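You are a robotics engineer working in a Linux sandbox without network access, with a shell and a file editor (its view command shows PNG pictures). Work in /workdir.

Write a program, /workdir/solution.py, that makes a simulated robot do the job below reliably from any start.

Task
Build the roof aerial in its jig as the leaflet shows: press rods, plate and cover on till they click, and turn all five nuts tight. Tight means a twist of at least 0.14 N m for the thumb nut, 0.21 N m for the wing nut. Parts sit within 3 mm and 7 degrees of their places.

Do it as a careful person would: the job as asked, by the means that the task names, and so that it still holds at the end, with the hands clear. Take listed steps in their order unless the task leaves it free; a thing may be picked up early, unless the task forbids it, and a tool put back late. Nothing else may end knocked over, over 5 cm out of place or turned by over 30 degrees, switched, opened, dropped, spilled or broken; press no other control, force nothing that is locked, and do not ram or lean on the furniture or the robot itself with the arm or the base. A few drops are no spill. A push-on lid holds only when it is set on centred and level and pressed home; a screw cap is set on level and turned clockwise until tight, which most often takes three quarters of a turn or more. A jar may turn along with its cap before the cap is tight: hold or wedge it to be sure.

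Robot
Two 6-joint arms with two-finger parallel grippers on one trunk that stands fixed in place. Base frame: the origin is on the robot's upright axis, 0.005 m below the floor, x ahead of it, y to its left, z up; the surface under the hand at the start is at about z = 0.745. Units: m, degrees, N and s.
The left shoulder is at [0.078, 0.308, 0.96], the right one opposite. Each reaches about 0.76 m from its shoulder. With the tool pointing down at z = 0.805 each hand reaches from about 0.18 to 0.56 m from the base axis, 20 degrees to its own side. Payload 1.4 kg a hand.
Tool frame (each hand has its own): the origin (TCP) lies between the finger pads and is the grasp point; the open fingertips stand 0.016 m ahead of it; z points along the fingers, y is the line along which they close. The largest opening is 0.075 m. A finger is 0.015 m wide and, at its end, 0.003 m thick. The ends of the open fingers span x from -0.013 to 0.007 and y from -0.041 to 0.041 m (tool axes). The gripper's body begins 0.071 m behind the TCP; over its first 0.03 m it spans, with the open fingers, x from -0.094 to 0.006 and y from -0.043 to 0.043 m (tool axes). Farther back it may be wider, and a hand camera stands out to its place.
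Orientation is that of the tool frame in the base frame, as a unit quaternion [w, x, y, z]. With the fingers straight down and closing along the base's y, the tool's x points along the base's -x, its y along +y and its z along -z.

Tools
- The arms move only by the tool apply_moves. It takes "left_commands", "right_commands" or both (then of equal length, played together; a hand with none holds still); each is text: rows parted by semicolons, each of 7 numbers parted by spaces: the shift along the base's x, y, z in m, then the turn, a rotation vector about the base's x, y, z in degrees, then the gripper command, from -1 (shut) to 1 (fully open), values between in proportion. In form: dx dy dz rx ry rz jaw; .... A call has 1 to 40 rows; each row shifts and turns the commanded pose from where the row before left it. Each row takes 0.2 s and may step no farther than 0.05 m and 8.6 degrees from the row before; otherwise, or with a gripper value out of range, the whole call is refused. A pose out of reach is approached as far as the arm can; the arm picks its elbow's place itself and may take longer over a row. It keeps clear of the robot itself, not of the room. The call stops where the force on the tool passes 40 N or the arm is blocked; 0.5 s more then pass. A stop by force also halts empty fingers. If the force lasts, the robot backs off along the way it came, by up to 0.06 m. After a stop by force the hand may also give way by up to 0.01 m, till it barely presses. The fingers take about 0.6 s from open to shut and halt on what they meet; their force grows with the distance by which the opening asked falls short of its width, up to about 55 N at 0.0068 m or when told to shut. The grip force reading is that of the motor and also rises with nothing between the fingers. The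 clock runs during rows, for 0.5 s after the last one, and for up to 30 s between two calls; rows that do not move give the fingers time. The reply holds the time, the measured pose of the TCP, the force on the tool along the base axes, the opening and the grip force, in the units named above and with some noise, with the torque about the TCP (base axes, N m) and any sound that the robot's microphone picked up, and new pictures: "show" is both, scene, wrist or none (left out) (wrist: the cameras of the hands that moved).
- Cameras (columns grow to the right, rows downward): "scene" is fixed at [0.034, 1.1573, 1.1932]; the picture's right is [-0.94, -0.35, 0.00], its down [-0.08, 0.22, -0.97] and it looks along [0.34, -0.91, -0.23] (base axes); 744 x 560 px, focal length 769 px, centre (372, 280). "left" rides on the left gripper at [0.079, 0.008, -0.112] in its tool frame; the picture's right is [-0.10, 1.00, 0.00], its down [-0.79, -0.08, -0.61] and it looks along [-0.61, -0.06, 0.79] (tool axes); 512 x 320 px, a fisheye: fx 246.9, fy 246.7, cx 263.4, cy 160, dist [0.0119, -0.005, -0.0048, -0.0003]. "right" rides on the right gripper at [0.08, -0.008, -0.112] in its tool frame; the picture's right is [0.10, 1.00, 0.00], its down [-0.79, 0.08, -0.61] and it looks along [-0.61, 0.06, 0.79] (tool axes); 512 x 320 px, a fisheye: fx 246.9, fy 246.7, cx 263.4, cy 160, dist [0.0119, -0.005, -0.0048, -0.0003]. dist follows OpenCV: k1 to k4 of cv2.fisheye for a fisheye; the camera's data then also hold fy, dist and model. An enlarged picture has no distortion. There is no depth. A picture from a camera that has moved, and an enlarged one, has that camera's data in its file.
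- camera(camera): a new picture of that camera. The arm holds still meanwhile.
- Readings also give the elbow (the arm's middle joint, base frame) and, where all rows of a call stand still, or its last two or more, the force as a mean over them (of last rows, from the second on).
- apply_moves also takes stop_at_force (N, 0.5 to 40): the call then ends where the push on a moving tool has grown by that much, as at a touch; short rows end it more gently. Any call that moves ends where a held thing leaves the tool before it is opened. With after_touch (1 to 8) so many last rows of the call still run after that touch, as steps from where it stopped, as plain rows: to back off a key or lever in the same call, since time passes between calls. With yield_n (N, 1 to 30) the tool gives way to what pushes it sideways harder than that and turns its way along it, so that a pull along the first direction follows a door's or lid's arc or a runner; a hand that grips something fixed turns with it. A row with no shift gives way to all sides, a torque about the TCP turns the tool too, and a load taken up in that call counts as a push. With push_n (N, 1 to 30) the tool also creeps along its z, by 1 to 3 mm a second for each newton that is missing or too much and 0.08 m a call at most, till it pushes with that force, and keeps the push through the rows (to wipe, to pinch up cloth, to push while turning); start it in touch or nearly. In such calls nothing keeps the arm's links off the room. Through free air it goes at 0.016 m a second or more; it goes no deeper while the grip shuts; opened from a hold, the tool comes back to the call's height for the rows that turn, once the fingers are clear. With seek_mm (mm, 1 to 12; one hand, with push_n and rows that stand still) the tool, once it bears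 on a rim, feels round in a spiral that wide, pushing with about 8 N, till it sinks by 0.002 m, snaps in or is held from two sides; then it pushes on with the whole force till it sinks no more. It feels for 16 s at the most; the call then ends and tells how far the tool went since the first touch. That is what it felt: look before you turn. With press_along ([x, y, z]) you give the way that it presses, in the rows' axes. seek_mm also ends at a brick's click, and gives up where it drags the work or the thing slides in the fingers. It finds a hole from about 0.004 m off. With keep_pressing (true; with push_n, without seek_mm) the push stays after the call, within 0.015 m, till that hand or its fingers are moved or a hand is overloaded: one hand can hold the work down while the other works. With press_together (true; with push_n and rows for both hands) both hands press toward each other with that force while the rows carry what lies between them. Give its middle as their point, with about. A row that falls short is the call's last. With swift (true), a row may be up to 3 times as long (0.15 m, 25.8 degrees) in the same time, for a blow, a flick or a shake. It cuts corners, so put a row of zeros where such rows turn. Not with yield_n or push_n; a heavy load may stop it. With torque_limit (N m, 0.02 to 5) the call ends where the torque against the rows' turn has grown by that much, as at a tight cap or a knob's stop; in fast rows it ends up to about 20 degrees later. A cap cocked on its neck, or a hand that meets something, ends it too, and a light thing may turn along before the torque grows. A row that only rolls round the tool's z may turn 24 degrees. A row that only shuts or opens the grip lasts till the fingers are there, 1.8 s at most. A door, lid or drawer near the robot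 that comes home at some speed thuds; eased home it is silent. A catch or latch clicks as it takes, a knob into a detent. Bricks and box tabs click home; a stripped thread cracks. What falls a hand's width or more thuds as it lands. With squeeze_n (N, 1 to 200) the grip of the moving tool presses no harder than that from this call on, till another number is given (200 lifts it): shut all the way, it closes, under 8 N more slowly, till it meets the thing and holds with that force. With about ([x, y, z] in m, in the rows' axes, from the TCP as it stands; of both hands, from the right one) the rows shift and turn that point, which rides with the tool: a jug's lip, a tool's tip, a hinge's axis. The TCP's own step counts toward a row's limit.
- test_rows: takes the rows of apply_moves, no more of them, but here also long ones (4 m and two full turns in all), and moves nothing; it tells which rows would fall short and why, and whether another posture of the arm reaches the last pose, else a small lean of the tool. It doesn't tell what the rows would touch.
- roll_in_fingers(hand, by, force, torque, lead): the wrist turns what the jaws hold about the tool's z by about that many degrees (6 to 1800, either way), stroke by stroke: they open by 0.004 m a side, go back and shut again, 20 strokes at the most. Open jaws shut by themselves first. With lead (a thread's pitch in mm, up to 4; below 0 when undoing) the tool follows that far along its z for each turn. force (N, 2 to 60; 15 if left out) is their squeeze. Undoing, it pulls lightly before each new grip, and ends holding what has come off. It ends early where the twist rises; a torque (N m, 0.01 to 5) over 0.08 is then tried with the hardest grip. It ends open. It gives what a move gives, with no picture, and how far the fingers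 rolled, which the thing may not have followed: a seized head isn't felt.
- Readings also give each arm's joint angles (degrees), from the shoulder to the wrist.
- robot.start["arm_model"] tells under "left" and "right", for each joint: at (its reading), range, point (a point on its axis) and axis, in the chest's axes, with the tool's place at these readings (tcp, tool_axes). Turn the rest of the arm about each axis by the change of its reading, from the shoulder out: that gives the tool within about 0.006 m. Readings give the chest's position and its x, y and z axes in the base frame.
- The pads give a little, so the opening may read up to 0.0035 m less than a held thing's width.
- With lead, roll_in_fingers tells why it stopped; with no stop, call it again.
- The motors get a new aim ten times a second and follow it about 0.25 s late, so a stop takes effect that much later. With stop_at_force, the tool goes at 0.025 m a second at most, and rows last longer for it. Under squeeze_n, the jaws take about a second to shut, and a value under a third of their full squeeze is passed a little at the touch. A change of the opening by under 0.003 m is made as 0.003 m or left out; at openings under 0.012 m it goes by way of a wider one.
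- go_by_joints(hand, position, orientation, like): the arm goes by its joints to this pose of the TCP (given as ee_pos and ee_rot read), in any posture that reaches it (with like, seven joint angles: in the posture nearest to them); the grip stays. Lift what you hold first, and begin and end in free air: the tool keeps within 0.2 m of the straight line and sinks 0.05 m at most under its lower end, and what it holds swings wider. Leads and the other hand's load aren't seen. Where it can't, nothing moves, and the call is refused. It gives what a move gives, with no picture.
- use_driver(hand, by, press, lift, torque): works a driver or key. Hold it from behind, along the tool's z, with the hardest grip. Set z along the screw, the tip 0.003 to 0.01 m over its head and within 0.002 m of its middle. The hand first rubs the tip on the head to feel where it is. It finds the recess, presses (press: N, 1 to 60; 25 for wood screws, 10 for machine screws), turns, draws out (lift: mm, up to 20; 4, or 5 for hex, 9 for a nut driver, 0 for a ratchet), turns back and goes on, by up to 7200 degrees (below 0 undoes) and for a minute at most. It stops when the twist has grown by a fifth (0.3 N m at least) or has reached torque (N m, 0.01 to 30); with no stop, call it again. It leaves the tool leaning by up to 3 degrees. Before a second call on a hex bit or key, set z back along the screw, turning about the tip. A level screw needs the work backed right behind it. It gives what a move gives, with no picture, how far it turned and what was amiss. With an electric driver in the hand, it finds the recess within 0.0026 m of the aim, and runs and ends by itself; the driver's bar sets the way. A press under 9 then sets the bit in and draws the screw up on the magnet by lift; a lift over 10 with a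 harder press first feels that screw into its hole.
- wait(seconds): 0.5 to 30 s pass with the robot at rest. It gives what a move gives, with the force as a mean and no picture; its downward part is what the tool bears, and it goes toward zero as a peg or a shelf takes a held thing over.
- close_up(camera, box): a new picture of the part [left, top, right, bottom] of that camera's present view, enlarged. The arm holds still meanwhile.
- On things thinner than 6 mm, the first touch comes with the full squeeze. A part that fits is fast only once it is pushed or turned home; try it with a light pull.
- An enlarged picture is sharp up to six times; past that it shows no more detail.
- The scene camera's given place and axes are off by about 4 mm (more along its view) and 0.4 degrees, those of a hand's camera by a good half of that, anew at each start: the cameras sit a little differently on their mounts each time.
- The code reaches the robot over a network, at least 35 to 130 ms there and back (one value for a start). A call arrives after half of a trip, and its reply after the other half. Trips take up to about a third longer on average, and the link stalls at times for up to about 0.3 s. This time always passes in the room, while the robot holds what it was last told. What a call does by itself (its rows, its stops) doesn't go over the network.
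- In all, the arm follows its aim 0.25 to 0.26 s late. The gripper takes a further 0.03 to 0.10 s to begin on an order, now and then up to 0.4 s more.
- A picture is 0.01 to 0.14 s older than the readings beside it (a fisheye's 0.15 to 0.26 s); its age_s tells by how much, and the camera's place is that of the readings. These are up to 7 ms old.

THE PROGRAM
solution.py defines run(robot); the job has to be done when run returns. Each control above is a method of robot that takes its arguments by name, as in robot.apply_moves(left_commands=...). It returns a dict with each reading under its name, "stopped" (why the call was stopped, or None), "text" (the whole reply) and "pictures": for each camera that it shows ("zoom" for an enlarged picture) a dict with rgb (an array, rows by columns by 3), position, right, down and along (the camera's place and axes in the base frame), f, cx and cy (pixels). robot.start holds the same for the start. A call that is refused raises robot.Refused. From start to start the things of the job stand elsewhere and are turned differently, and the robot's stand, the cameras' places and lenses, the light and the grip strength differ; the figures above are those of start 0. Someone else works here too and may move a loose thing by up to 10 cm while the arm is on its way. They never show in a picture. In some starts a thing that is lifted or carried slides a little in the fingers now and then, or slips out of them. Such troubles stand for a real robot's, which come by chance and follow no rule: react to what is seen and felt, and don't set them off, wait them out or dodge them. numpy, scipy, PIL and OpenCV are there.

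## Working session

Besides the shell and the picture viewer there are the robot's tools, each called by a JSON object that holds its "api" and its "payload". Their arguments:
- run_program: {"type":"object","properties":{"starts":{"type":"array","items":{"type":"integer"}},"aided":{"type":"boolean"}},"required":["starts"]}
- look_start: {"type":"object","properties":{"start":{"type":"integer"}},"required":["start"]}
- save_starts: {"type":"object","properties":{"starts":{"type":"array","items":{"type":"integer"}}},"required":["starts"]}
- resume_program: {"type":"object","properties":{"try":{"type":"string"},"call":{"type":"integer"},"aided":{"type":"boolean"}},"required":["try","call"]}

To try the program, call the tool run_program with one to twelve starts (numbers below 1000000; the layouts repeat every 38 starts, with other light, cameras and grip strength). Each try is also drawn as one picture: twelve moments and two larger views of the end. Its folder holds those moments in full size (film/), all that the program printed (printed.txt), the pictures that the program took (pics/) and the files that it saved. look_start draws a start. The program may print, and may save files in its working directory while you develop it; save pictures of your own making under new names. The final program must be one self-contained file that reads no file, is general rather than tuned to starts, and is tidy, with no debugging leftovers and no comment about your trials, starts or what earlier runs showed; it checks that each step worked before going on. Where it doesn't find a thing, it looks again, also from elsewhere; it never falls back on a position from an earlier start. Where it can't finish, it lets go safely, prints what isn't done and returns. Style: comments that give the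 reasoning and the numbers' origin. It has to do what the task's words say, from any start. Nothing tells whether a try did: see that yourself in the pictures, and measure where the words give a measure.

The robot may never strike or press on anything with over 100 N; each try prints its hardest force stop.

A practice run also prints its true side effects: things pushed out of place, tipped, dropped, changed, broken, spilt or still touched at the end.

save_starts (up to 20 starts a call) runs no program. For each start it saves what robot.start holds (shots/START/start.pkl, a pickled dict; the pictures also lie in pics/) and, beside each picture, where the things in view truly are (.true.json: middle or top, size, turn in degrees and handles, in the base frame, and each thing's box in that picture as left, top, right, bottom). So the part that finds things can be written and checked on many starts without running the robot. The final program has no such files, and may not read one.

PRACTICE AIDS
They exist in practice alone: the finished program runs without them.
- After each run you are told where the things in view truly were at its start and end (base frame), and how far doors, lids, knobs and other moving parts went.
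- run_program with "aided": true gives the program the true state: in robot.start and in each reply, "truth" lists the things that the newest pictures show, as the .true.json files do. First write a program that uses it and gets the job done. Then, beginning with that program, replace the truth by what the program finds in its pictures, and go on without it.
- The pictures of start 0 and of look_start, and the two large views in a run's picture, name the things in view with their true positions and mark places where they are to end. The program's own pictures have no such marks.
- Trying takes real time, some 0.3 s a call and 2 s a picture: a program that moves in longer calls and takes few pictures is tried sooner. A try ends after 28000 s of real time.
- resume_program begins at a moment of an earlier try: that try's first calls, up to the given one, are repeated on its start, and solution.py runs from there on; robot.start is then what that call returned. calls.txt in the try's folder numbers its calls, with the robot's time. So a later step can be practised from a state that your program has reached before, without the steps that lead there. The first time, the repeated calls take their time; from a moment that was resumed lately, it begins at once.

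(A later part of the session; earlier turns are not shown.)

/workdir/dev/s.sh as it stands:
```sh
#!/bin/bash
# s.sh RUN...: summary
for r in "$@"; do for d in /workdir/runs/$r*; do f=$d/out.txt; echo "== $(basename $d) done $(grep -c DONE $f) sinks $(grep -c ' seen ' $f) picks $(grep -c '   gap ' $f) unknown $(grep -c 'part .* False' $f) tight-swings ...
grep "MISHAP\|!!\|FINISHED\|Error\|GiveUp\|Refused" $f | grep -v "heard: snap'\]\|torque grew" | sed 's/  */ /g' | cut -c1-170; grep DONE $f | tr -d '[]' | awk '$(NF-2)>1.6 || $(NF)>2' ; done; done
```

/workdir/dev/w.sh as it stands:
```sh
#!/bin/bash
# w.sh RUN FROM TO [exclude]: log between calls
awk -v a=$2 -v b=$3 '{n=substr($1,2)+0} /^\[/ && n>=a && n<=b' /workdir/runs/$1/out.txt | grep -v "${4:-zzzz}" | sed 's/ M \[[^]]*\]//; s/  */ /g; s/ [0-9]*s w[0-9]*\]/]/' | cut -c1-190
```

{"api": "run_program", "payload": {"starts": [53,80,76,77,78,79,83,84,85,87,88,89], "aided": true}}

```text
start 53: the program ran to its end; ended at 2371 s after 1657 calls; force stops 0; side effects: none; picture: runs/054_start53/film.png
truly, at the start (base frame, m): dipole loop middle [0.506, -0.319, 0.771], turned -91.0 degrees; balun board middle [0.647, 0.262, 0.772], turned -1.0 degrees; reflector grid middle [0.505, -0.398, 0.813], turned 89.0 degrees; nylon washer middle [0.428, -0.131, 0.767], turned -91.0 degrees; mast saddle middle [0.587, -0.192, 0.762], turned -91.0 degrees; mast strap middle [0.649, -0.193, 0.773], turned -91.0 degrees; short director rod middle [0.575, 0.496, 0.763], turned 45.0 degrees; short director rod middle [0.715, 0.314, 0.763], turned 35.0 degrees; medium director rod middle [0.428, 0.364, 0.768], turned -91.0 degrees; medium director rod middle [0.598, 0.401, 0.768], turned -91.0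 degrees; medium director rod middle [0.387, 0.505, 0.763], turned -11.0 degrees; long director rod middle [0.428, 0.402, 0.768], turned -91.0 degrees; long director rod middle [0.599, 0.439, 0.768], turned -91.0 degrees; terminal plate middle [0.394, 0.29, 0.772], turned -87.0 degrees; thumb nut middle [0.469, 0.019, 0.763], turned -178.0 degrees; thumb nut middle [0.552, 0.107, 0.763], turned 9.0 degrees
truly, at the end (base frame, m): dipole loop middle [0.51, -0.004, 0.81], turned -90.0 degrees; balun board middle [0.508, 0.018, 0.816], turned -90.0 degrees; reflector grid middle [0.508, -0.098, 0.845], turned -91.0 degrees; nylon washer middle [0.507, -0.119, 0.807], turned -91.0 degrees; mast saddle middle [0.506, -0.207, 0.808], turned -91.0 degrees; mast strap middle [0.507, -0.206, 0.823], turned -91.0 degrees; short director rod middle [0.513, 0.302, 0.802], turned -91.0 degrees; short director rod middle [0.512, 0.264, 0.802], turned -91.0 degrees; medium director rod middle [0.512, 0.226, 0.802], turned -91.0 degrees; medium director rod middle [0.511, 0.188, 0.802], turned -91.0 degrees; medium director rod middle [0.511, 0.15, 0.802], turned 89.0 degrees; long director rod middle [0.51, 0.112, 0.802], turned -91.0 degrees; long director rod middle [0.51, 0.074, 0.802], turned -91.0 degrees; terminal plate middle [0.509, 0.018, 0.806], turned -90.0 degrees; thumb nut middle [0.53, 0.018, 0.82], turned 21.0 degrees; thumb nut middle [0.488, 0.018, 0.82], turned -56.0 degrees
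At the dipole: it has slipped from the fingers.
At the dipole: it has fallen.
At the reflector: held like this, it can't be set on straight.

start 80: the program ran to its end; ended at 2436 s after 1587 calls; force stops 0; side effects: none; picture: runs/054_start80/film.png
truly, at the start (base frame, m): dipole loop middle [0.341, -0.454, 0.768], turned -94.0 degrees; balun board middle [0.516, 0.117, 0.769], turned -4.0 degrees; reflector grid middle [0.335, -0.533, 0.81], turned 86.0 degrees; nylon washer middle [0.274, -0.262, 0.764], turned -94.0 degrees; mast saddle middle [0.43, -0.333, 0.759], turned -94.0 degrees; mast strap middle [0.491, -0.338, 0.771], turned -94.0 degrees; short director rod middle [0.309, 0.308, 0.765], turned -94.0 degrees; short director rod middle [0.474, 0.22, 0.765], turned -94.0 degrees; medium director rod middle [0.304, 0.232, 0.765], turned -94.0 degrees; medium director rod middle [0.476, 0.258, 0.765], turned -94.0 degrees; medium director rod middle [0.312, 0.346, 0.765], turned -94.0 degrees; long director rod middle [0.307, 0.27, 0.765], turned -94.0 degrees; long director rod middle [0.534, 0.336, 0.76], turned 64.0 degrees; terminal plate middle [0.22, 0.117, 0.769], turned -22.0 degrees; thumb nut middle [0.385, -0.149, 0.76], turned 85.0 degrees; thumb nut middle [0.429, -0.085, 0.76], turned -169.0 degrees
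truly, at the end (base frame, m): dipole loop middle [0.363, -0.141, 0.807], turned -95.0 degrees; balun board middle [0.364, -0.119, 0.813], turned -94.0 degrees; reflector grid middle [0.356, -0.236, 0.842], turned -94.0 degrees; nylon washer middle [0.355, -0.257, 0.804], turned -139.0 degrees; mast saddle middle [0.348, -0.342, 0.805], turned -94.0 degrees; mast strap middle [0.348, -0.342, 0.821], turned 86.0 degrees; short director rod middle [0.382, 0.126, 0.799], turned -94.0 degrees; short director rod middle [0.385, 0.164, 0.799], turned -94.0 degrees; medium director rod middle [0.374, 0.013, 0.799], turned -94.0 degrees; medium director rod middle [0.379, 0.088, 0.799], turned -94.0 degrees; medium director rod middle [0.377, 0.051, 0.799], turned -94.0 degrees; long director rod middle [0.371, -0.025, 0.799], turned -94.0 degrees; long director rod middle [0.368, -0.063, 0.799], turned 86.0 degrees; terminal plate middle [0.364, -0.119, 0.803], turned -94.0 degrees; thumb nut middle [0.385, -0.121, 0.817], turned 73.0 degrees; terminal cover middle [0.364, -0.119, 0.819], turned 86.0 degrees
At the dipole: it has slipped from the fingers.
At the dipole: it has fallen.

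start 76: the program ran to its end; ended at 2468 s after 1317 calls; force stops 1, the hardest at 97 N; side effects: none; picture: runs/054_start76/film.png
truly, at the start (base frame, m): dipole loop middle [0.465, -0.477, 0.765], turned -94.0 degrees; balun board middle [0.637, 0.095, 0.766], turned -4.0 degrees; reflector grid middle [0.459, -0.556, 0.807], turned 86.0 degrees; nylon washer middle [0.397, -0.285, 0.761], turned -94.0 degrees; mast saddle middle [0.553, -0.355, 0.756], turned -94.0 degrees; mast strap middle [0.615, -0.359, 0.768], turned -94.0 degrees; short director rod middle [0.429, 0.285, 0.762], turned -94.0 degrees; short director rod middle [0.72, 0.142, 0.757], turned -36.0 degrees; medium director rod middle [0.424, 0.209, 0.762], turned -94.0 degrees; medium director rod middle [0.596, 0.236, 0.762], turned -94.0 degrees; medium director rod middle [0.518, 0.317, 0.757], turned -93.0 degrees; long director rod middle [0.427, 0.247, 0.762], turned -94.0 degrees; long director rod middle [0.599, 0.274, 0.762], turned -94.0 degrees; terminal plate middle [0.363, 0.14, 0.766], turned -92.0 degrees; thumb nut middle [0.505, -0.167, 0.757], turned -77.0 degrees; thumb nut middle [0.413, -0.052, 0.757], turned -108.0 degrees
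truly, at the end (base frame, m): dipole loop middle [0.485, -0.162, 0.804], turned -94.0 degrees; balun board middle [0.487, -0.139, 0.81], turned -94.0 degrees; reflector grid middle [0.479, -0.256, 0.839], turned -94.0 degrees; nylon washer middle [0.477, -0.277, 0.801], turned -131.0 degrees; mast saddle middle [0.553, -0.355, 0.756], turned -94.0 degrees; mast strap middle [0.615, -0.359, 0.768], turned -94.0 degrees; short director rod middle [0.505, 0.144, 0.796], turned -94.0 degrees; short director rod middle [0.503, 0.106, 0.796], turned -94.0 degrees; medium director rod middle [0.5, 0.068, 0.796], turned -94.0 degrees; medium director rod middle [0.498, 0.03, 0.796], turned -93.0 degrees; medium director rod middle [0.495, -0.008, 0.796], turned 86.0 degrees; long director rod middle [0.49, -0.084, 0.796], turned -94.0 degrees; long director rod middle [0.493, -0.046, 0.796], turned -94.0 degrees; terminal plate middle [0.487, -0.14, 0.8], turned -94.0 degrees; thumb nut middle [0.508, -0.141, 0.814], turned -110.0 degrees; terminal cover middle [0.487, -0.14, 0.816], turned -94.0 degrees
At the wing nut: the fingers missed the nut.
At the wing nut: it isn't on the aerial.

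start 77: the program ran to its end; ended at 2110 s after 1557 calls; force stops 0; side effects: none; picture: runs/054_start77/film.png
truly, at the start (base frame, m): dipole loop middle [0.501, -0.403, 0.763], turned -85.0 degrees; balun board middle [0.581, 0.189, 0.764], turned 5.0 degrees; reflector grid middle [0.509, -0.481, 0.805], turned 95.0 degrees; nylon washer middle [0.404, -0.224, 0.759], turned -85.0 degrees; mast saddle middle [0.569, -0.269, 0.754], turned -85.0 degrees; mast strap middle [0.631, -0.263, 0.766], turned -85.0 degrees; short director rod middle [0.345, 0.344, 0.76], turned -85.0 degrees; short director rod middle [0.573, 0.428, 0.755], turned -76.0 degrees; medium director rod middle [0.352, 0.268, 0.76], turned -85.0 degrees; medium director rod middle [0.518, 0.322, 0.76], turned -85.0 degrees; medium director rod middle [0.341, 0.382, 0.76], turned -85.0 degrees; long director rod middle [0.348, 0.306, 0.76], turned -85.0 degrees; long director rod middle [0.514, 0.36, 0.76], turned -85.0 degrees; terminal plate middle [0.316, 0.176, 0.764], turned -17.0 degrees; thumb nut middle [0.604, 0.046, 0.755], turned -145.0 degrees; thumb nut middle [0.406, -0.088, 0.755], turned 161.0 degrees
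truly, at the end (base frame, m): dipole loop middle [0.471, -0.09, 0.803], turned -86.0 degrees; balun board middle [0.469, -0.068, 0.809], turned -85.0 degrees; reflector grid middle [0.48, -0.184, 0.837], turned -85.0 degrees; nylon washer middle [0.482, -0.205, 0.799], turned -106.0 degrees; mast saddle middle [0.49, -0.291, 0.8], turned 95.0 degrees; mast strap middle [0.49, -0.291, 0.816], turned -85.0 degrees; short director rod middle [0.443, 0.215, 0.795], turned -85.0 degrees; short director rod middle [0.446, 0.177, 0.795], turned 95.0 degrees; medium director rod middle [0.453, 0.101, 0.795], turned -85.0 degrees; medium director rod middle [0.457, 0.063, 0.795], turned -85.0 degrees; medium director rod middle [0.45, 0.139, 0.795], turned -85.0 degrees; long director rod middle [0.464, -0.012, 0.795], turned -85.0 degrees; long director rod middle [0.461, 0.025, 0.795], turned -85.0 degrees; terminal plate middle [0.47, -0.068, 0.799], turned -85.0 degrees; thumb nut middle [0.49, -0.066, 0.813], turned 22.0 degrees; terminal cover middle [0.47, -0.068, 0.814], turned 95.0 degrees
At the thumb nut: the fingers missed the nut.
At the thumb nut: the fingers missed the nut.
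At the thumb nut: the fingers missed the nut.
At the washer: the fingers missed it.

start 78: the program ran to its end; ended at 2164 s after 1519 calls; force stops 0; side effects: none; picture: runs/054_start78/film.png
truly, at the start (base frame, m): dipole loop middle [0.46, -0.386, 0.76], turned -92.0 degrees; balun board middle [0.616, 0.191, 0.761], turned -2.0 degrees; reflector grid middle [0.457, -0.465, 0.802], turned 88.0 degrees; nylon washer middle [0.387, -0.196, 0.756], turned -92.0 degrees; mast saddle middle [0.544, -0.262, 0.751], turned -92.0 degrees; mast strap middle [0.606, -0.264, 0.763], turned -92.0 degrees; short director rod middle [0.402, 0.375, 0.757], turned -92.0 degrees; short director rod middle [0.697, 0.276, 0.752], turned 40.0 degrees; medium director rod middle [0.4, 0.299, 0.757], turned -92.0 degrees; medium director rod middle [0.571, 0.331, 0.757], turned -92.0 degrees; medium director rod middle [0.404, 0.413, 0.757], turned -92.0 degrees; long director rod middle [0.401, 0.337, 0.757], turned -92.0 degrees; long director rod middle [0.572, 0.369, 0.757], turned -92.0 degrees; terminal plate middle [0.383, 0.222, 0.761], turned -20.0 degrees; thumb nut middle [0.508, -0.034, 0.752], turned 19.0 degrees; thumb nut middle [0.594, 0.031, 0.752], turned -141.0 degrees
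truly, at the end (base frame, m): dipole loop middle [0.471, -0.071, 0.799], turned -93.0 degrees; balun board middle [0.472, -0.049, 0.805], turned -92.0 degrees; reflector grid middle [0.468, -0.166, 0.834], turned -92.0 degrees; nylon washer middle [0.467, -0.187, 0.796], turned -166.0 degrees; mast saddle middle [0.463, -0.272, 0.797], turned 88.0 degrees; mast strap middle [0.463, -0.273, 0.813], turned -92.0 degrees; short director rod middle [0.483, 0.235, 0.791], turned -92.0 degrees; short director rod middle [0.481, 0.197, 0.791], turned -92.0 degrees; medium director rod middle [0.479, 0.121, 0.791], turned -92.0 degrees; medium director rod middle [0.477, 0.083, 0.791], turned -92.0 degrees; medium director rod middle [0.48, 0.159, 0.791], turned -92.0 degrees; long director rod middle [0.476, 0.045, 0.791], turned -92.0 degrees; long director rod middle [0.474, 0.007, 0.791], turned -92.0 degrees; terminal plate middle [0.472, -0.049, 0.795], turned -92.0 degrees; thumb nut middle [0.493, -0.05, 0.809], turned 155.0 degrees; thumb nut middle [0.451, -0.048, 0.809], turned -83.0 degrees

start 79: the program ran to its end; ended at 1969 s after 1345 calls; force stops 0; side effects: none; picture: runs/054_start79/film.png
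truly, at the start (base frame, m): dipole loop middle [0.385, -0.278, 0.768], turned -90.0 degrees; balun board middle [0.522, 0.304, 0.769], turned 0.0 degrees; reflector grid middle [0.384, -0.357, 0.81], turned 90.0 degrees; nylon washer middle [0.306, -0.09, 0.764], turned -90.0 degrees; mast saddle middle [0.465, -0.151, 0.759], turned -90.0 degrees; mast strap middle [0.527, -0.151, 0.771], turned -90.0 degrees; short director rod middle [0.303, 0.481, 0.765], turned -90.0 degrees; short director rod middle [0.473, 0.404, 0.765], turned -90.0 degrees; medium director rod middle [0.303, 0.405, 0.765], turned -90.0 degrees; medium director rod middle [0.473, 0.442, 0.765], turned -90.0 degrees; medium director rod middle [0.303, 0.519, 0.765], turned -90.0 degrees; long director rod middle [0.303, 0.443, 0.765], turned -90.0 degrees; long director rod middle [0.486, 0.536, 0.76], turned -98.0 degrees; terminal plate middle [0.263, 0.264, 0.769], turned 166.0 degrees; thumb nut middle [0.347, 0.137, 0.76], turned 29.0 degrees; thumb nut middle [0.49, 0.063, 0.76], turned -115.0 degrees
truly, at the end (base frame, m): dipole loop middle [0.386, 0.037, 0.808], turned -91.0 degrees; balun board middle [0.386, 0.059, 0.814], turned -90.0 degrees; reflector grid middle [0.386, -0.058, 0.842], turned -90.0 degrees; nylon washer middle [0.385, -0.079, 0.804], turned -133.0 degrees; mast saddle middle [0.385, -0.165, 0.805], turned -91.0 degrees; mast strap middle [0.385, -0.165, 0.821], turned 90.0 degrees; short director rod middle [0.387, 0.305, 0.8], turned -91.0 degrees; short director rod middle [0.388, 0.343, 0.8], turned -90.0 degrees; medium director rod middle [0.387, 0.191, 0.8], turned -91.0 degrees; medium director rod middle [0.387, 0.229, 0.8], turned -91.0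 degrees; medium director rod middle [0.387, 0.267, 0.8], turned -91.0 degrees; long director rod middle [0.387, 0.153, 0.8], turned -91.0 degrees; long director rod middle [0.386, 0.115, 0.8], turned 90.0 degrees; terminal plate middle [0.386, 0.059, 0.804], turned 90.0 degrees; thumb nut middle [0.407, 0.059, 0.818], turned -177.0 degrees; thumb nut middle [0.365, 0.059, 0.818], turned 8.0 degrees
At the plate: held like this, the fingers are in its way.

start 83: the program ran to its end; ended at 1383 s after 691 calls; force stops 0; side effects: none; picture: runs/054_start83/film.png
truly, at the start (base frame, m): dipole loop middle [0.401, -0.272, 0.777], turned -83.0 degrees; balun board middle [0.464, 0.322, 0.778], turned 7.0 degrees; reflector grid middle [0.41, -0.351, 0.819], turned 97.0 degrees; nylon washer middle [0.299, -0.096, 0.773], turned -83.0 degrees; mast saddle middle [0.465, -0.137, 0.768], turned -83.0 degrees; mast strap middle [0.526, -0.129, 0.78], turned -83.0 degrees; short director rod middle [0.225, 0.47, 0.774], turned -83.0 degrees; short director rod middle [0.403, 0.415, 0.774], turned -83.0 degrees; medium director rod middle [0.409, 0.527, 0.769], turned -85.0 degrees; medium director rod middle [0.398, 0.453, 0.774], turned -83.0 degrees; medium director rod middle [0.209, 0.532, 0.769], turned 104.0 degrees; long director rod middle [0.229, 0.432, 0.774], turned -83.0 degrees; long director rod middle [0.528, 0.43, 0.769], turned 158.0 degrees; terminal plate middle [0.211, 0.304, 0.778], turned 116.0 degrees; thumb nut middle [0.437, 0.126, 0.769], turned -20.0 degrees; thumb nut middle [0.388, 0.131, 0.769], turned 55.0 degrees
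truly, at the end (base frame, m): dipole loop middle [0.362, 0.04, 0.817], turned -83.0 degrees; balun board middle [0.36, 0.062, 0.823], turned 97.0 degrees; reflector grid middle [0.41, -0.351, 0.819], turned 97.0 degrees; nylon washer middle [0.299, -0.096, 0.773], turned -83.0 degrees; mast saddle middle [0.465, -0.137, 0.768], turned -83.0 degrees; mast strap middle [0.526, -0.129, 0.78], turned -83.0 degrees; short director rod middle [0.33, 0.306, 0.809], turned -83.0 degrees; short director rod middle [0.326, 0.344, 0.809], turned -83.0 degrees; medium director rod middle [0.34, 0.231, 0.809], turned 97.0 degrees; medium director rod middle [0.335, 0.269, 0.809], turned -83.0 degrees; medium director rod middle [0.344, 0.193, 0.809], turned -83.0 degrees; long director rod middle [0.349, 0.155, 0.809], turned -83.0 degrees; long director rod middle [0.353, 0.118, 0.809], turned -83.0 degrees; terminal plate middle [0.36, 0.062, 0.813], turned 97.0 degrees; thumb nut middle [0.372, 0.091, 0.769], turned -15.0 degrees; thumb nut middle [0.381, 0.065, 0.827], turned 40.0 degrees
At the thumb nut: it has moved.
At the thumb nut: no finger reaches it.
At the thumb nut: no finger reaches it.
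At the thumb nut: no finger reaches it.
At the thumb nut: no finger reaches it.
At the thumb nut: no finger reaches it.
At the thumb nut: no finger reaches it.
At the thumb nut: no finger reaches it.
At the thumb nut: no finger reaches it.

start 84: the program ran to its end; ended at 2158 s after 1572 calls; force stops 0; side effects: none; picture: runs/054_start84/film.png
truly, at the start (base frame, m): dipole loop middle [0.483, -0.442, 0.759], turned -96.0 degrees; balun board middle [0.683, 0.121, 0.76], turned -6.0 degrees; reflector grid middle [0.474, -0.52, 0.801], turned 84.0 degrees; nylon washer middle [0.425, -0.247, 0.755], turned -96.0 degrees; mast saddle middle [0.577, -0.325, 0.75], turned -96.0 degrees; mast strap middle [0.639, -0.332, 0.762], turned -96.0 degrees; short director rod middle [0.484, 0.321, 0.756], turned -96.0 degrees; short director rod middle [0.645, 0.226, 0.756], turned -96.0 degrees; medium director rod middle [0.476, 0.245, 0.756], turned -96.0 degrees; medium director rod middle [0.649, 0.264, 0.756], turned -96.0 degrees; medium director rod middle [0.489, 0.359, 0.756], turned -96.0 degrees; long director rod middle [0.48, 0.283, 0.756], turned -96.0 degrees; long director rod middle [0.653, 0.302, 0.756], turned -96.0 degrees; terminal plate middle [0.411, 0.177, 0.76], turned 143.0 degrees; thumb nut middle [0.362, -0.043, 0.751], turned -98.0 degrees; thumb nut middle [0.502, -0.081, 0.751], turned 18.0 degrees
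truly, at the end (base frame, m): dipole loop middle [0.52, -0.129, 0.798], turned -95.0 degrees; balun board middle [0.521, -0.107, 0.804], turned -96.0 degrees; reflector grid middle [0.508, -0.223, 0.833], turned -97.0 degrees; nylon washer middle [0.505, -0.244, 0.795], turned -97.0 degrees; mast saddle middle [0.496, -0.33, 0.796], turned 84.0 degrees; mast strap middle [0.496, -0.33, 0.812], turned -97.0 degrees; short director rod middle [0.554, 0.175, 0.79], turned -97.0 degrees; short director rod middle [0.549, 0.137, 0.79], turned -97.0 degrees; medium director rod middle [0.541, 0.061, 0.79], turned -97.0 degrees; medium director rod middle [0.536, 0.024, 0.79], turned -96.0 degrees; medium director rod middle [0.545, 0.099, 0.79], turned -97.0 degrees; long director rod middle [0.532, -0.014, 0.79], turned -97.0 degrees; long director rod middle [0.528, -0.052, 0.79], turned -97.0 degrees; terminal plate middle [0.521, -0.107, 0.794], turned 83.0 degrees; thumb nut middle [0.542, -0.11, 0.808], turned 144.0 degrees; thumb nut middle [0.5, -0.105, 0.808], turned -50.0 degrees
At the thumb nut: the fingers missed the nut.

start 85: the program ran to its end; ended at 2088 s after 1418 calls; force stops 1, the hardest at 40 N; side effects: none; picture: runs/054_start85/film.png
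truly, at the start (base frame, m): dipole loop middle [0.452, -0.322, 0.776], turned -89.0 degrees; balun board middle [0.574, 0.263, 0.777], turned 1.0 degrees; reflector grid middle [0.453, -0.401, 0.818], turned 91.0 degrees; nylon washer middle [0.368, -0.137, 0.772], turned -89.0 degrees; mast saddle middle [0.529, -0.193, 0.767], turned -89.0 degrees; mast strap middle [0.591, -0.192, 0.778], turned -89.0 degrees; short director rod middle [0.35, 0.434, 0.773], turned -89.0 degrees; short director rod middle [0.522, 0.362, 0.773], turned -89.0 degrees; medium director rod middle [0.352, 0.358, 0.773], turned -89.0 degrees; medium director rod middle [0.521, 0.4, 0.773], turned -89.0 degrees; medium director rod middle [0.388, 0.475, 0.768], turned 78.0 degrees; long director rod middle [0.351, 0.396, 0.773], turned -89.0 degrees; long director rod middle [0.52, 0.438, 0.773], turned -89.0 degrees; terminal plate middle [0.304, 0.237, 0.777], turned 1.0 degrees; thumb nut middle [0.513, 0.104, 0.768], turned -91.0 degrees; thumb nut middle [0.409, 0.078, 0.768], turned -163.0 degrees
truly, at the end (base frame, m): dipole loop middle [0.445, -0.008, 0.815], turned -89.0 degrees; balun board middle [0.445, 0.014, 0.821], turned -88.0 degrees; reflector grid middle [0.446, -0.102, 0.85], turned -89.0 degrees; nylon washer middle [0.446, -0.124, 0.812], turned -141.0 degrees; mast saddle middle [0.449, -0.209, 0.813], turned 91.0 degrees; mast strap middle [0.449, -0.209, 0.828], turned -89.0 degrees; short director rod middle [0.439, 0.298, 0.807], turned -89.0 degrees; short director rod middle [0.439, 0.26, 0.807], turned -89.0 degrees; medium director rod middle [0.44, 0.222, 0.807], turned -89.0 degrees; medium director rod middle [0.441, 0.184, 0.807], turned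 -89.0 degrees; medium director rod middle [0.442, 0.146, 0.807], turned -89.0 degrees; long director rod middle [0.442, 0.108, 0.807], turned -89.0 degrees; long director rod middle [0.443, 0.07, 0.807], turned -89.0 degrees; terminal plate middle [0.444, 0.014, 0.811], turned 91.0 degrees; thumb nut middle [0.465, 0.015, 0.825], turned -142.0 degrees; thumb nut middle [0.423, 0.014, 0.825], turned -179.0 degrees
At the wing nut: the fingers missed the nut.

start 87: the program ran to its end; ended at 2541 s after 1329 calls; force stops 1, the hardest at 44 N; side effects: none; picture: runs/054_start87/film.png
truly, at the start (base frame, m): dipole loop middle [0.38, -0.347, 0.768], turned -93.0 degrees; balun board middle [0.546, 0.227, 0.769], turned -3.0 degrees; reflector grid middle [0.375, -0.425, 0.81], turned 87.0 degrees; nylon washer middle [0.31, -0.155, 0.764], turned -93.0 degrees; mast saddle middle [0.466, -0.224, 0.759], turned -93.0 degrees; mast strap middle [0.528, -0.227, 0.77], turned -93.0 degrees; short director rod middle [0.336, 0.415, 0.765], turned -93.0 degrees; short director rod middle [0.501, 0.33, 0.765], turned -93.0 degrees; medium director rod middle [0.625, 0.319, 0.76], turned -30.0 degrees; medium director rod middle [0.503, 0.368, 0.765], turned -93.0 degrees; medium director rod middle [0.373, 0.514, 0.75], turned -75.0 degrees; long director rod middle [0.238, 0.392, 0.76], turned 175.0 degrees; long director rod middle [0.505, 0.406, 0.765], turned -93.0 degrees; terminal plate middle [0.307, 0.213, 0.769], turned -3.0 degrees; thumb nut middle [0.525, -0.044, 0.76], turned 128.0 degrees; terminal cover middle [0.298, 0.028, 0.767], turned 64.0 degrees
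truly, at the end (base frame, m): dipole loop middle [0.396, -0.031, 0.807], turned -93.0 degrees; balun board middle [0.397, -0.009, 0.813], turned -93.0 degrees; reflector grid middle [0.392, -0.125, 0.842], turned -93.0 degrees; nylon washer middle [0.391, -0.147, 0.804], turned -45.0 degrees; mast saddle middle [0.466, -0.224, 0.759], turned -93.0 degrees; mast strap middle [0.528, -0.227, 0.77], turned -93.0 degrees; short director rod middle [0.413, 0.275, 0.799], turned -93.0 degrees; short director rod middle [0.411, 0.237, 0.799], turned -93.0 degrees; medium director rod middle [0.405, 0.123, 0.799], turned 87.0 degrees; medium director rod middle [0.409, 0.199, 0.799], turned -93.0 degrees; medium director rod middle [0.407, 0.161, 0.799], turned -93.0 degrees; long director rod middle [0.401, 0.047, 0.799], turned 87.0 degrees; long director rod middle [0.403, 0.085, 0.799], turned -93.0 degrees; terminal plate middle [0.398, -0.009, 0.803], turned 87.0 degrees; thumb nut middle [0.419, -0.01, 0.817], turned -121.0 degrees; terminal cover middle [0.398, -0.009, 0.818], turned -93.0 degrees
At the wing nut: the fingers missed the nut.
At the wing nut: it isn't on the aerial.

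start 88: the program ran to its end; ended at 2086 s after 1542 calls; force stops 0; side effects: none; picture: runs/054_start88/film.png
truly, at the start (base frame, m): dipole loop middle [0.456, -0.258, 0.771], turned -86.0 degrees; balun board middle [0.552, 0.332, 0.772], turned 4.0 degrees; reflector grid middle [0.462, -0.337, 0.813], turned 94.0 degrees; nylon washer middle [0.364, -0.077, 0.767], turned -86.0 degrees; mast saddle middle [0.528, -0.126, 0.762], turned -86.0 degrees; mast strap middle [0.589, -0.122, 0.774], turned -86.0 degrees; short director rod middle [0.321, 0.493, 0.768], turned -86.0 degrees; short director rod middle [0.471, 0.544, 0.763], turned 87.0 degrees; medium director rod middle [0.326, 0.417, 0.768], turned -86.0 degrees; medium director rod middle [0.493, 0.466, 0.768], turned -86.0 degrees; medium director rod middle [0.318, 0.531, 0.768], turned -86.0 degrees; long director rod middle [0.323, 0.455, 0.768], turned -86.0 degrees; long director rod middle [0.626, 0.438, 0.763], turned -155.0 degrees; terminal plate middle [0.319, 0.317, 0.772], turned 17.0 degrees; thumb nut middle [0.55, 0.142, 0.763], turned 97.0 degrees; terminal cover middle [0.283, 0.065, 0.77], turned -79.0 degrees
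truly, at the end (base frame, m): dipole loop middle [0.435, 0.055, 0.81], turned -86.0 degrees; balun board middle [0.434, 0.077, 0.816], turned 94.0 degrees; reflector grid middle [0.441, -0.039, 0.845], turned -86.0 degrees; nylon washer middle [0.442, -0.06, 0.807], turned -85.0 degrees; mast saddle middle [0.448, -0.147, 0.808], turned 94.0 degrees; mast strap middle [0.447, -0.146, 0.824], turned -86.0 degrees; short director rod middle [0.415, 0.361, 0.802], turned -86.0 degrees; short director rod middle [0.418, 0.323, 0.802], turned -86.0 degrees; medium director rod middle [0.422, 0.247, 0.802], turned -86.0 degrees; medium director rod middle [0.425, 0.209, 0.802], turned -86.0 degrees; medium director rod middle [0.42, 0.285, 0.802], turned -87.0 degrees; long director rod middle [0.427, 0.171, 0.802], turned -87.0 degrees; long director rod middle [0.43, 0.133, 0.802], turned -86.0 degrees; terminal plate middle [0.434, 0.077, 0.806], turned 94.0 degrees; thumb nut middle [0.413, 0.076, 0.82], turned 9.0 degrees; terminal cover middle [0.434, 0.077, 0.822], turned 93.0 degrees
At the balun: the fingers missed it.

start 89: the program ran to its end; ended at 2224 s after 1529 calls; force stops 0; side effects: none; picture: runs/054_start89/film.png
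truly, at the start (base frame, m): dipole loop middle [0.396, -0.425, 0.774], turned -92.0 degrees; balun board middle [0.548, 0.152, 0.775], turned -2.0 degrees; reflector grid middle [0.393, -0.504, 0.816], turned 88.0 degrees; nylon washer middle [0.321, -0.236, 0.77], turned -92.0 degrees; mast saddle middle [0.606, -0.385, 0.765], turned 93.0 degrees; mast strap middle [0.541, -0.303, 0.777], turned -92.0 degrees; short director rod middle [0.333, 0.335, 0.771], turned -92.0 degrees; short director rod middle [0.501, 0.412, 0.763], turned 88.0 degrees; medium director rod middle [0.331, 0.259, 0.771], turned -92.0 degrees; medium director rod middle [0.502, 0.292, 0.771], turned -92.0 degrees; medium director rod middle [0.289, 0.377, 0.766], turned -92.0 degrees; long director rod middle [0.332, 0.297, 0.771], turned -92.0 degrees; long director rod middle [0.626, 0.255, 0.766], turned -2.0 degrees; terminal plate middle [0.277, 0.14, 0.775], turned -2.0 degrees; thumb nut middle [0.515, -0.003, 0.766], turned 174.0 degrees; terminal cover middle [0.285, -0.095, 0.773], turned -22.0 degrees
truly, at the end (base frame, m): dipole loop middle [0.405, -0.111, 0.813], turned -92.0 degrees; reflector grid middle [0.402, -0.206, 0.848], turned -92.0 degrees; nylon washer middle [0.401, -0.227, 0.81], turned -137.0 degrees; mast saddle middle [0.398, -0.313, 0.811], turned 88.0 degrees; mast strap middle [0.398, -0.313, 0.827], turned -92.0 degrees; short director rod middle [0.414, 0.195, 0.805], turned -92.0 degrees; short director rod middle [0.413, 0.157, 0.805], turned 88.0 degrees; medium director rod middle [0.412, 0.119, 0.805], turned -92.0 degrees; medium director rod middle [0.411, 0.081, 0.805], turned -92.0 degrees; medium director rod middle [0.409, 0.043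, 0.805], turned 88.0 degrees; long director rod middle [0.408, 0.005, 0.805], turned -92.0 degrees; long director rod middle [0.407, -0.033, 0.805], turned 88.0 degrees; terminal plate middle [0.405, -0.089, 0.809], turned -92.0 degrees; thumb nut middle [0.384, -0.088, 0.823], turned 150.0 degrees; terminal cover middle [0.405, -0.089, 0.825], turned -92.0 degrees; wing nut middle [0.4, -0.279, 0.831], turned 3.0 degrees
At the short rod: it has moved.
```

```bash
cd /workdir/dev; ./s.sh 054 | grep -v "no finger" | cut -c1-150
```

```text
== 054_start53 done 20 sinks 24 picks 32 unknown 0 tight-swings 12
[570 775s w1415] !! apply_moves ['stopped in row 6 (right hand): the held thing left the tool; the commanded pose is now the measured one']
[570 775s w1415] MISHAP it has slipped from the fingers 
[571 776s w1416] MISHAP it has fallen 
[980 1398s w2834] MISHAP held like this, it can't be set on straight 
[1657 2371s w4469] FINISHED
1019 1448s w2918 DONE reflector 1.9 1.3 0.2
== 054_start76 done 15 sinks 22 picks 25 unknown 0 tight-swings 22
[1196 1674s w3311] !! apply_moves ['stopped in row 1 (right hand): the force on the tool passed its limit at 97 N (the readings are from after the sto
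[1198 1676s w3316] MISHAP the fingers missed the nut 
[1289 1808s w3543] MISHAP it isn't on the aerial 
 if time.time()>DEV.limit or os.path.exists('/workdir/STOP'): raise RuntimeError('time limit')
RuntimeError: time limit
== 054_start77 done 20 sinks 27 picks 28 unknown 0 tight-swings 27
[596 774s w1551] MISHAP the fingers missed the nut 
[705 938s w1931] !! apply_moves ['stopped in row 3 (right hand): the held thing left the tool; the commanded pose is now the measured one']
[736 974s w2024] MISHAP the fingers missed the nut 
[748 992s w2062] !! apply_moves ['stopped in row 2 (right hand): the held thing left the tool; the commanded pose is now the measured one']
[772 1015s w2120] MISHAP the fingers missed the nut 
[880 1151s w2369] MISHAP the fingers missed it 
[1557 2110s w3948] FINISHED
== 054_start78 done 20 sinks 32 picks 28 unknown 0 tight-swings 17
[1519 2164s w4138] FINISHED
== 054_start79 done 20 sinks 24 picks 29 unknown 0 tight-swings 3
[470 650s w1233] MISHAP held like this, the fingers are in its way 
[1345 1969s w3680] FINISHED
== 054_start80 done 20 sinks 31 picks 35 unknown 0 tight-swings 36
[536 777s w1445] !! apply_moves ['stopped in row 6 (right hand): the held thing left the tool; the commanded pose is now the measured one']
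[536 777s w1445] MISHAP it has slipped from the fingers 
[537 778s w1446] MISHAP it has fallen 
[1587 2436s w4655] FINISHED
== 054_start83 done 11 sinks 12 picks 19 unknown 0 tight-swings 6
[636 921s w1899] MISHAP it has moved 
 if time.time()>DEV.limit or os.path.exists('/workdir/STOP'): raise RuntimeError('time limit')
RuntimeError: time limit
== 054_start84 done 20 sinks 33 picks 27 unknown 0 tight-swings 11
[751 972s w2053] MISHAP the fingers missed the nut 
[1572 2158s w4058] FINISHED
== 054_start85 done 20 sinks 28 picks 28 unknown 0 tight-swings 4
[1056 1548s w2972] !! apply_moves ['stopped in row 1 (right hand): the force on the tool passed its limit at 40 N (the readings are from after the sto
[1058 1552s w2978] MISHAP the fingers missed the nut 
[1418 2088s w3952] FINISHED
== 054_start87 done 15 sinks 28 picks 27 unknown 0 tight-swings 23
[1251 1797s w3299] !! apply_moves ['stopped in row 1 (right hand): the force on the tool passed its limit at 44 N (the readings are from after the sto
[1253 1800s w3301] MISHAP the fingers missed the nut 
[1299 1867s w3411] MISHAP it isn't on the aerial 
 if time.time()>DEV.limit or os.path.exists('/workdir/STOP'): raise RuntimeError('time limit')
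RuntimeError: time limit
== 054_start88 done 20 sinks 41 picks 29 unknown 0 tight-swings 2
[559 704s w1327] MISHAP the fingers missed it 
[1542 2086s w4068] FINISHED
== 054_start89 done 20 sinks 26 picks 30 unknown 0 tight-swings 22
[97 154s w642] MISHAP it has moved 
[1529 2224s w4385] FINISHED
```

```bash
cd /workdir/dev && grep "STEP 15" ../runs/054_start{76,85,87}/out.txt | cut -c1-70; ./w.sh 054_start76 1160 1215 "swing\|settle\|jig sc\|washer sc" | cut -c1-135; grep "passed its limit" ../runs/054_start76/out.txt | cut -c1-600
```

```text
../runs/054_start76/out.txt:[948 1309s w2732] STEP 15 wing nut
../runs/054_start85/out.txt:[901 1297s w2555] STEP 15 wing nut
../runs/054_start87/out.txt:[990 1408s w2643] STEP 15 wing nut
[1160] stroke right -170 60 32.6 40.0
[1162] fit 573 r jig sc 0.72 len 134 d [-0.8 -0.4 -0.1] [ 0. -0.1 -0.1] sur 1.42
[1162] fit 574 r washer sc 0.75 len 79 d [-0.6 0. 0.1] [-0. 0. 0.] sur 1.97
[1162] fit 575 r reflector sc 0.7 len 218 d [-0.1 0.1 0. ] [-0.4 0. -0.2] sur 1.61
[1162] fit 576 r wing nut sc 0.72 len 175 d [ 0.4 -0.5 0.2] [0.1 0.1 0.9] sur 1.78
[1162] nut [ 0.2 -0.9 1.5 0.2 0.1 8. ]
[1163] down [-1.2 -0.3 0.1] [-3.1, 0.7, 0.1]
[1165] twist 60.0 60.03 [ 0.2 0.2 -0.7] [2.1, -0.6, 2.4] Mz 0.07 32.0
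[1167] stroke right -220 70 13.4 5.0
[1170] fit 577 r jig sc 0.74 len 118 d [-0.7 -0.2 0.6] [-0. -0. -0.1] sur 1.58
[1170] fit 578 r washer sc 0.8 len 79 d [-0.4 -0.1 -0. ] [-0. -0. -0.] sur 1.24
[1170] fit 579 r reflector sc 0.75 len 311 d [0.3 0.2 0.1] [ 0.1 0.2 -0.4] sur 2.04
[1170] fit 580 r wing nut sc 0.68 len 193 d [ 0.2 -0. 0.3] [-0.1 0. 0.2] sur 1.43
[1170] nut [ 0.3 -0.9 1.7 0.1 0.2 -51.9]
[1172] down [-0. 0.6 -0.4] [2.4, 0.3, -0.9]
[1174] twist 70.0 70.17 [ 0.7 -0.4 0.6] [3.5, 0.3, 0.4] Mz 0.05 12.8
[1176] stroke right -120 80 32.6 5.0
[1180] fit 581 r jig sc 0.69 len 101 d [-0.4 0.3 0.3] [ 0. -0. -0.] sur 1.02
[1180] fit 582 r washer sc 0.78 len 72 d [-0.3 -0. 0. ] [ 0. -0. 0.] sur 0.77
[1180] fit 583 r reflector sc 0.72 len 352 d [ 0. -0.1 0.2] [ 0.4 -0.1 0.2] sur 2.34
[1180] fit 584 r wing nut sc 0.63 len 181 d [-0. 0. 0.3] [-0. -0.1 0.4] sur 1.06
[1180] nut [ 0.3 -0.9 1.8 -0. 0.2 -121.7]
[1181] down [-0.9 0.5 -0.7] [1.5, 0.3, 0.2]
[1183] twist 80.0 79.9 [-0.1 -0.4 -0.1] [3.1, -0.8, 2.9] Mz -0.02 31.6
[1185] stroke right -220 70 13.4 5.0
[1187] fit 585 r jig sc 0.72 len 107 d [-0.3 0.3 0.5] [ 0. -0.1 -0. ] sur 1.39
[1187] fit 586 r washer sc 0.8 len 83 d [-0.2 0. 0. ] [-0. -0. 0.] sur 0.62
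[1187] fit 587 r reflector sc 0.72 len 309 d [-0.1 0.3 1.3] [ 0.5 0.2 -0. ] sur 4.11
[1187] fit 588 r wing nut sc 0.63 len 192 d [-0.1 -0. 0.1] [-0.1 0. -0. ] sur 0.92
[1187] nut [ 0.2 -0.9 1.6 0.2 -0.1 158.4]
[1188] down [-1.2 -1. -1.4] [0.5, -0.2, 0.0]
[1190] twist 70.0 70.23 [ 1. -0.5 0.1] [2.1, -1.6, 3.3] Mz 0.03 12.8
[1192] stroke right -260 80 13.4 40.0
[1194] fit 589 r jig sc 0.75 len 120 d [-1.4 -0.3 -0.5] [ 0. 0. -0.1] sur 2.29
[1194] fit 590 r washer sc 0.74 len 85 d [-0.8 -0. -0.1] [-0. 0.1 0. ] sur 2.32
[1194] fit 591 r reflector sc 0.7 len 233 d [-0.1 0.3 -0. ] [-0.2 0. -0.3] sur 1.71
[1194] fit 592 r wing nut sc 0.7 len 173 d [ 0.7 -1.4 -0. ] [-0.1 -0. 0.3] sur 2.57
[1194] nut [ 0.3 -0.9 0.7 0.2 0.1 88.3]
[1195] down [-0.5 -1.4 -1.4] [-1.3, 0.8, -0.3]
[1196] !! apply_moves ['stopped in row 1 (right hand): the force on the tool passed its limit at 97 N (the readings are from after the 
[1198] MISHAP the fingers missed the nut 
[1198] stroke right -80 80 13.4 40.0
[1201] fit 593 r jig sc 0.61 len 132 d [-0.5 0.7 0.9] [-0. 0.2 0.1] sur 2.32
[1201] fit 594 r washer sc 0.73 len 85 d [0.4 1. 1.1] [-0.2 0. 0. ] sur 4.21
[1201] fit 595 r reflector sc 0.68 len 224 d [-0. 1.2 0.1] [-0.3 0. 0.4] sur 3.83
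[1201] fit 596 r wing nut sc 0.7 len 173 d [ 1.1 -1.8 0.8] [-0. 0.2 14.4] sur 5.33
[1201] nut [ 0.5 -1.9 1.4 0.1 0.1 102.6]
[1202] down [-0.9 1.8 0.9] [-2.7, 1.3, -0.1]
[1204] twist 80.0 79.45 [-3. 1.6 0.1] [0.0, -0.9, 2.7] Mz 0.08 12.2
[1206] stroke right -150 50 32.6 0.0
[1210] fit 597 r jig sc 0.69 len 74 d [0.3 0.4 0.3] [-0. 0. 0.1] sur 1.16
[1210] fit 598 r washer sc 0.76 len 61 d [ 0.5 1.3 -0.2] [-0. -0. 0.] sur 3.73
[1210] fit 599 r reflector sc 0.66 len 324 d [ 0.1 1.2 -0.1] [-0.1 -0.1 0.2] sur 4.86
[1210] fit 600 r wing nut sc 0.67 len 189 d [-0.6 0.9 0.1] [-0.1 -0.1 -0.1] sur 1.38
[1210] nut [ 0.3 -1.2 0.8 -0.1 0. 23.1]
[1212] down [-0.2 -1. -0.7] [0.0, 0.5, -0.2]
[1214] twist 50.0 49.62 [ 0.5 1.7 -0.3] [1.6, -0.3, 1.3] Mz 0.05 31.6
[1196 1674s w3311]   !! apply_moves ['stopped in row 1 (right hand): the force on the tool passed its limit at 97 N (the readings are from after the stop); the commanded pose is now the measured one']
```

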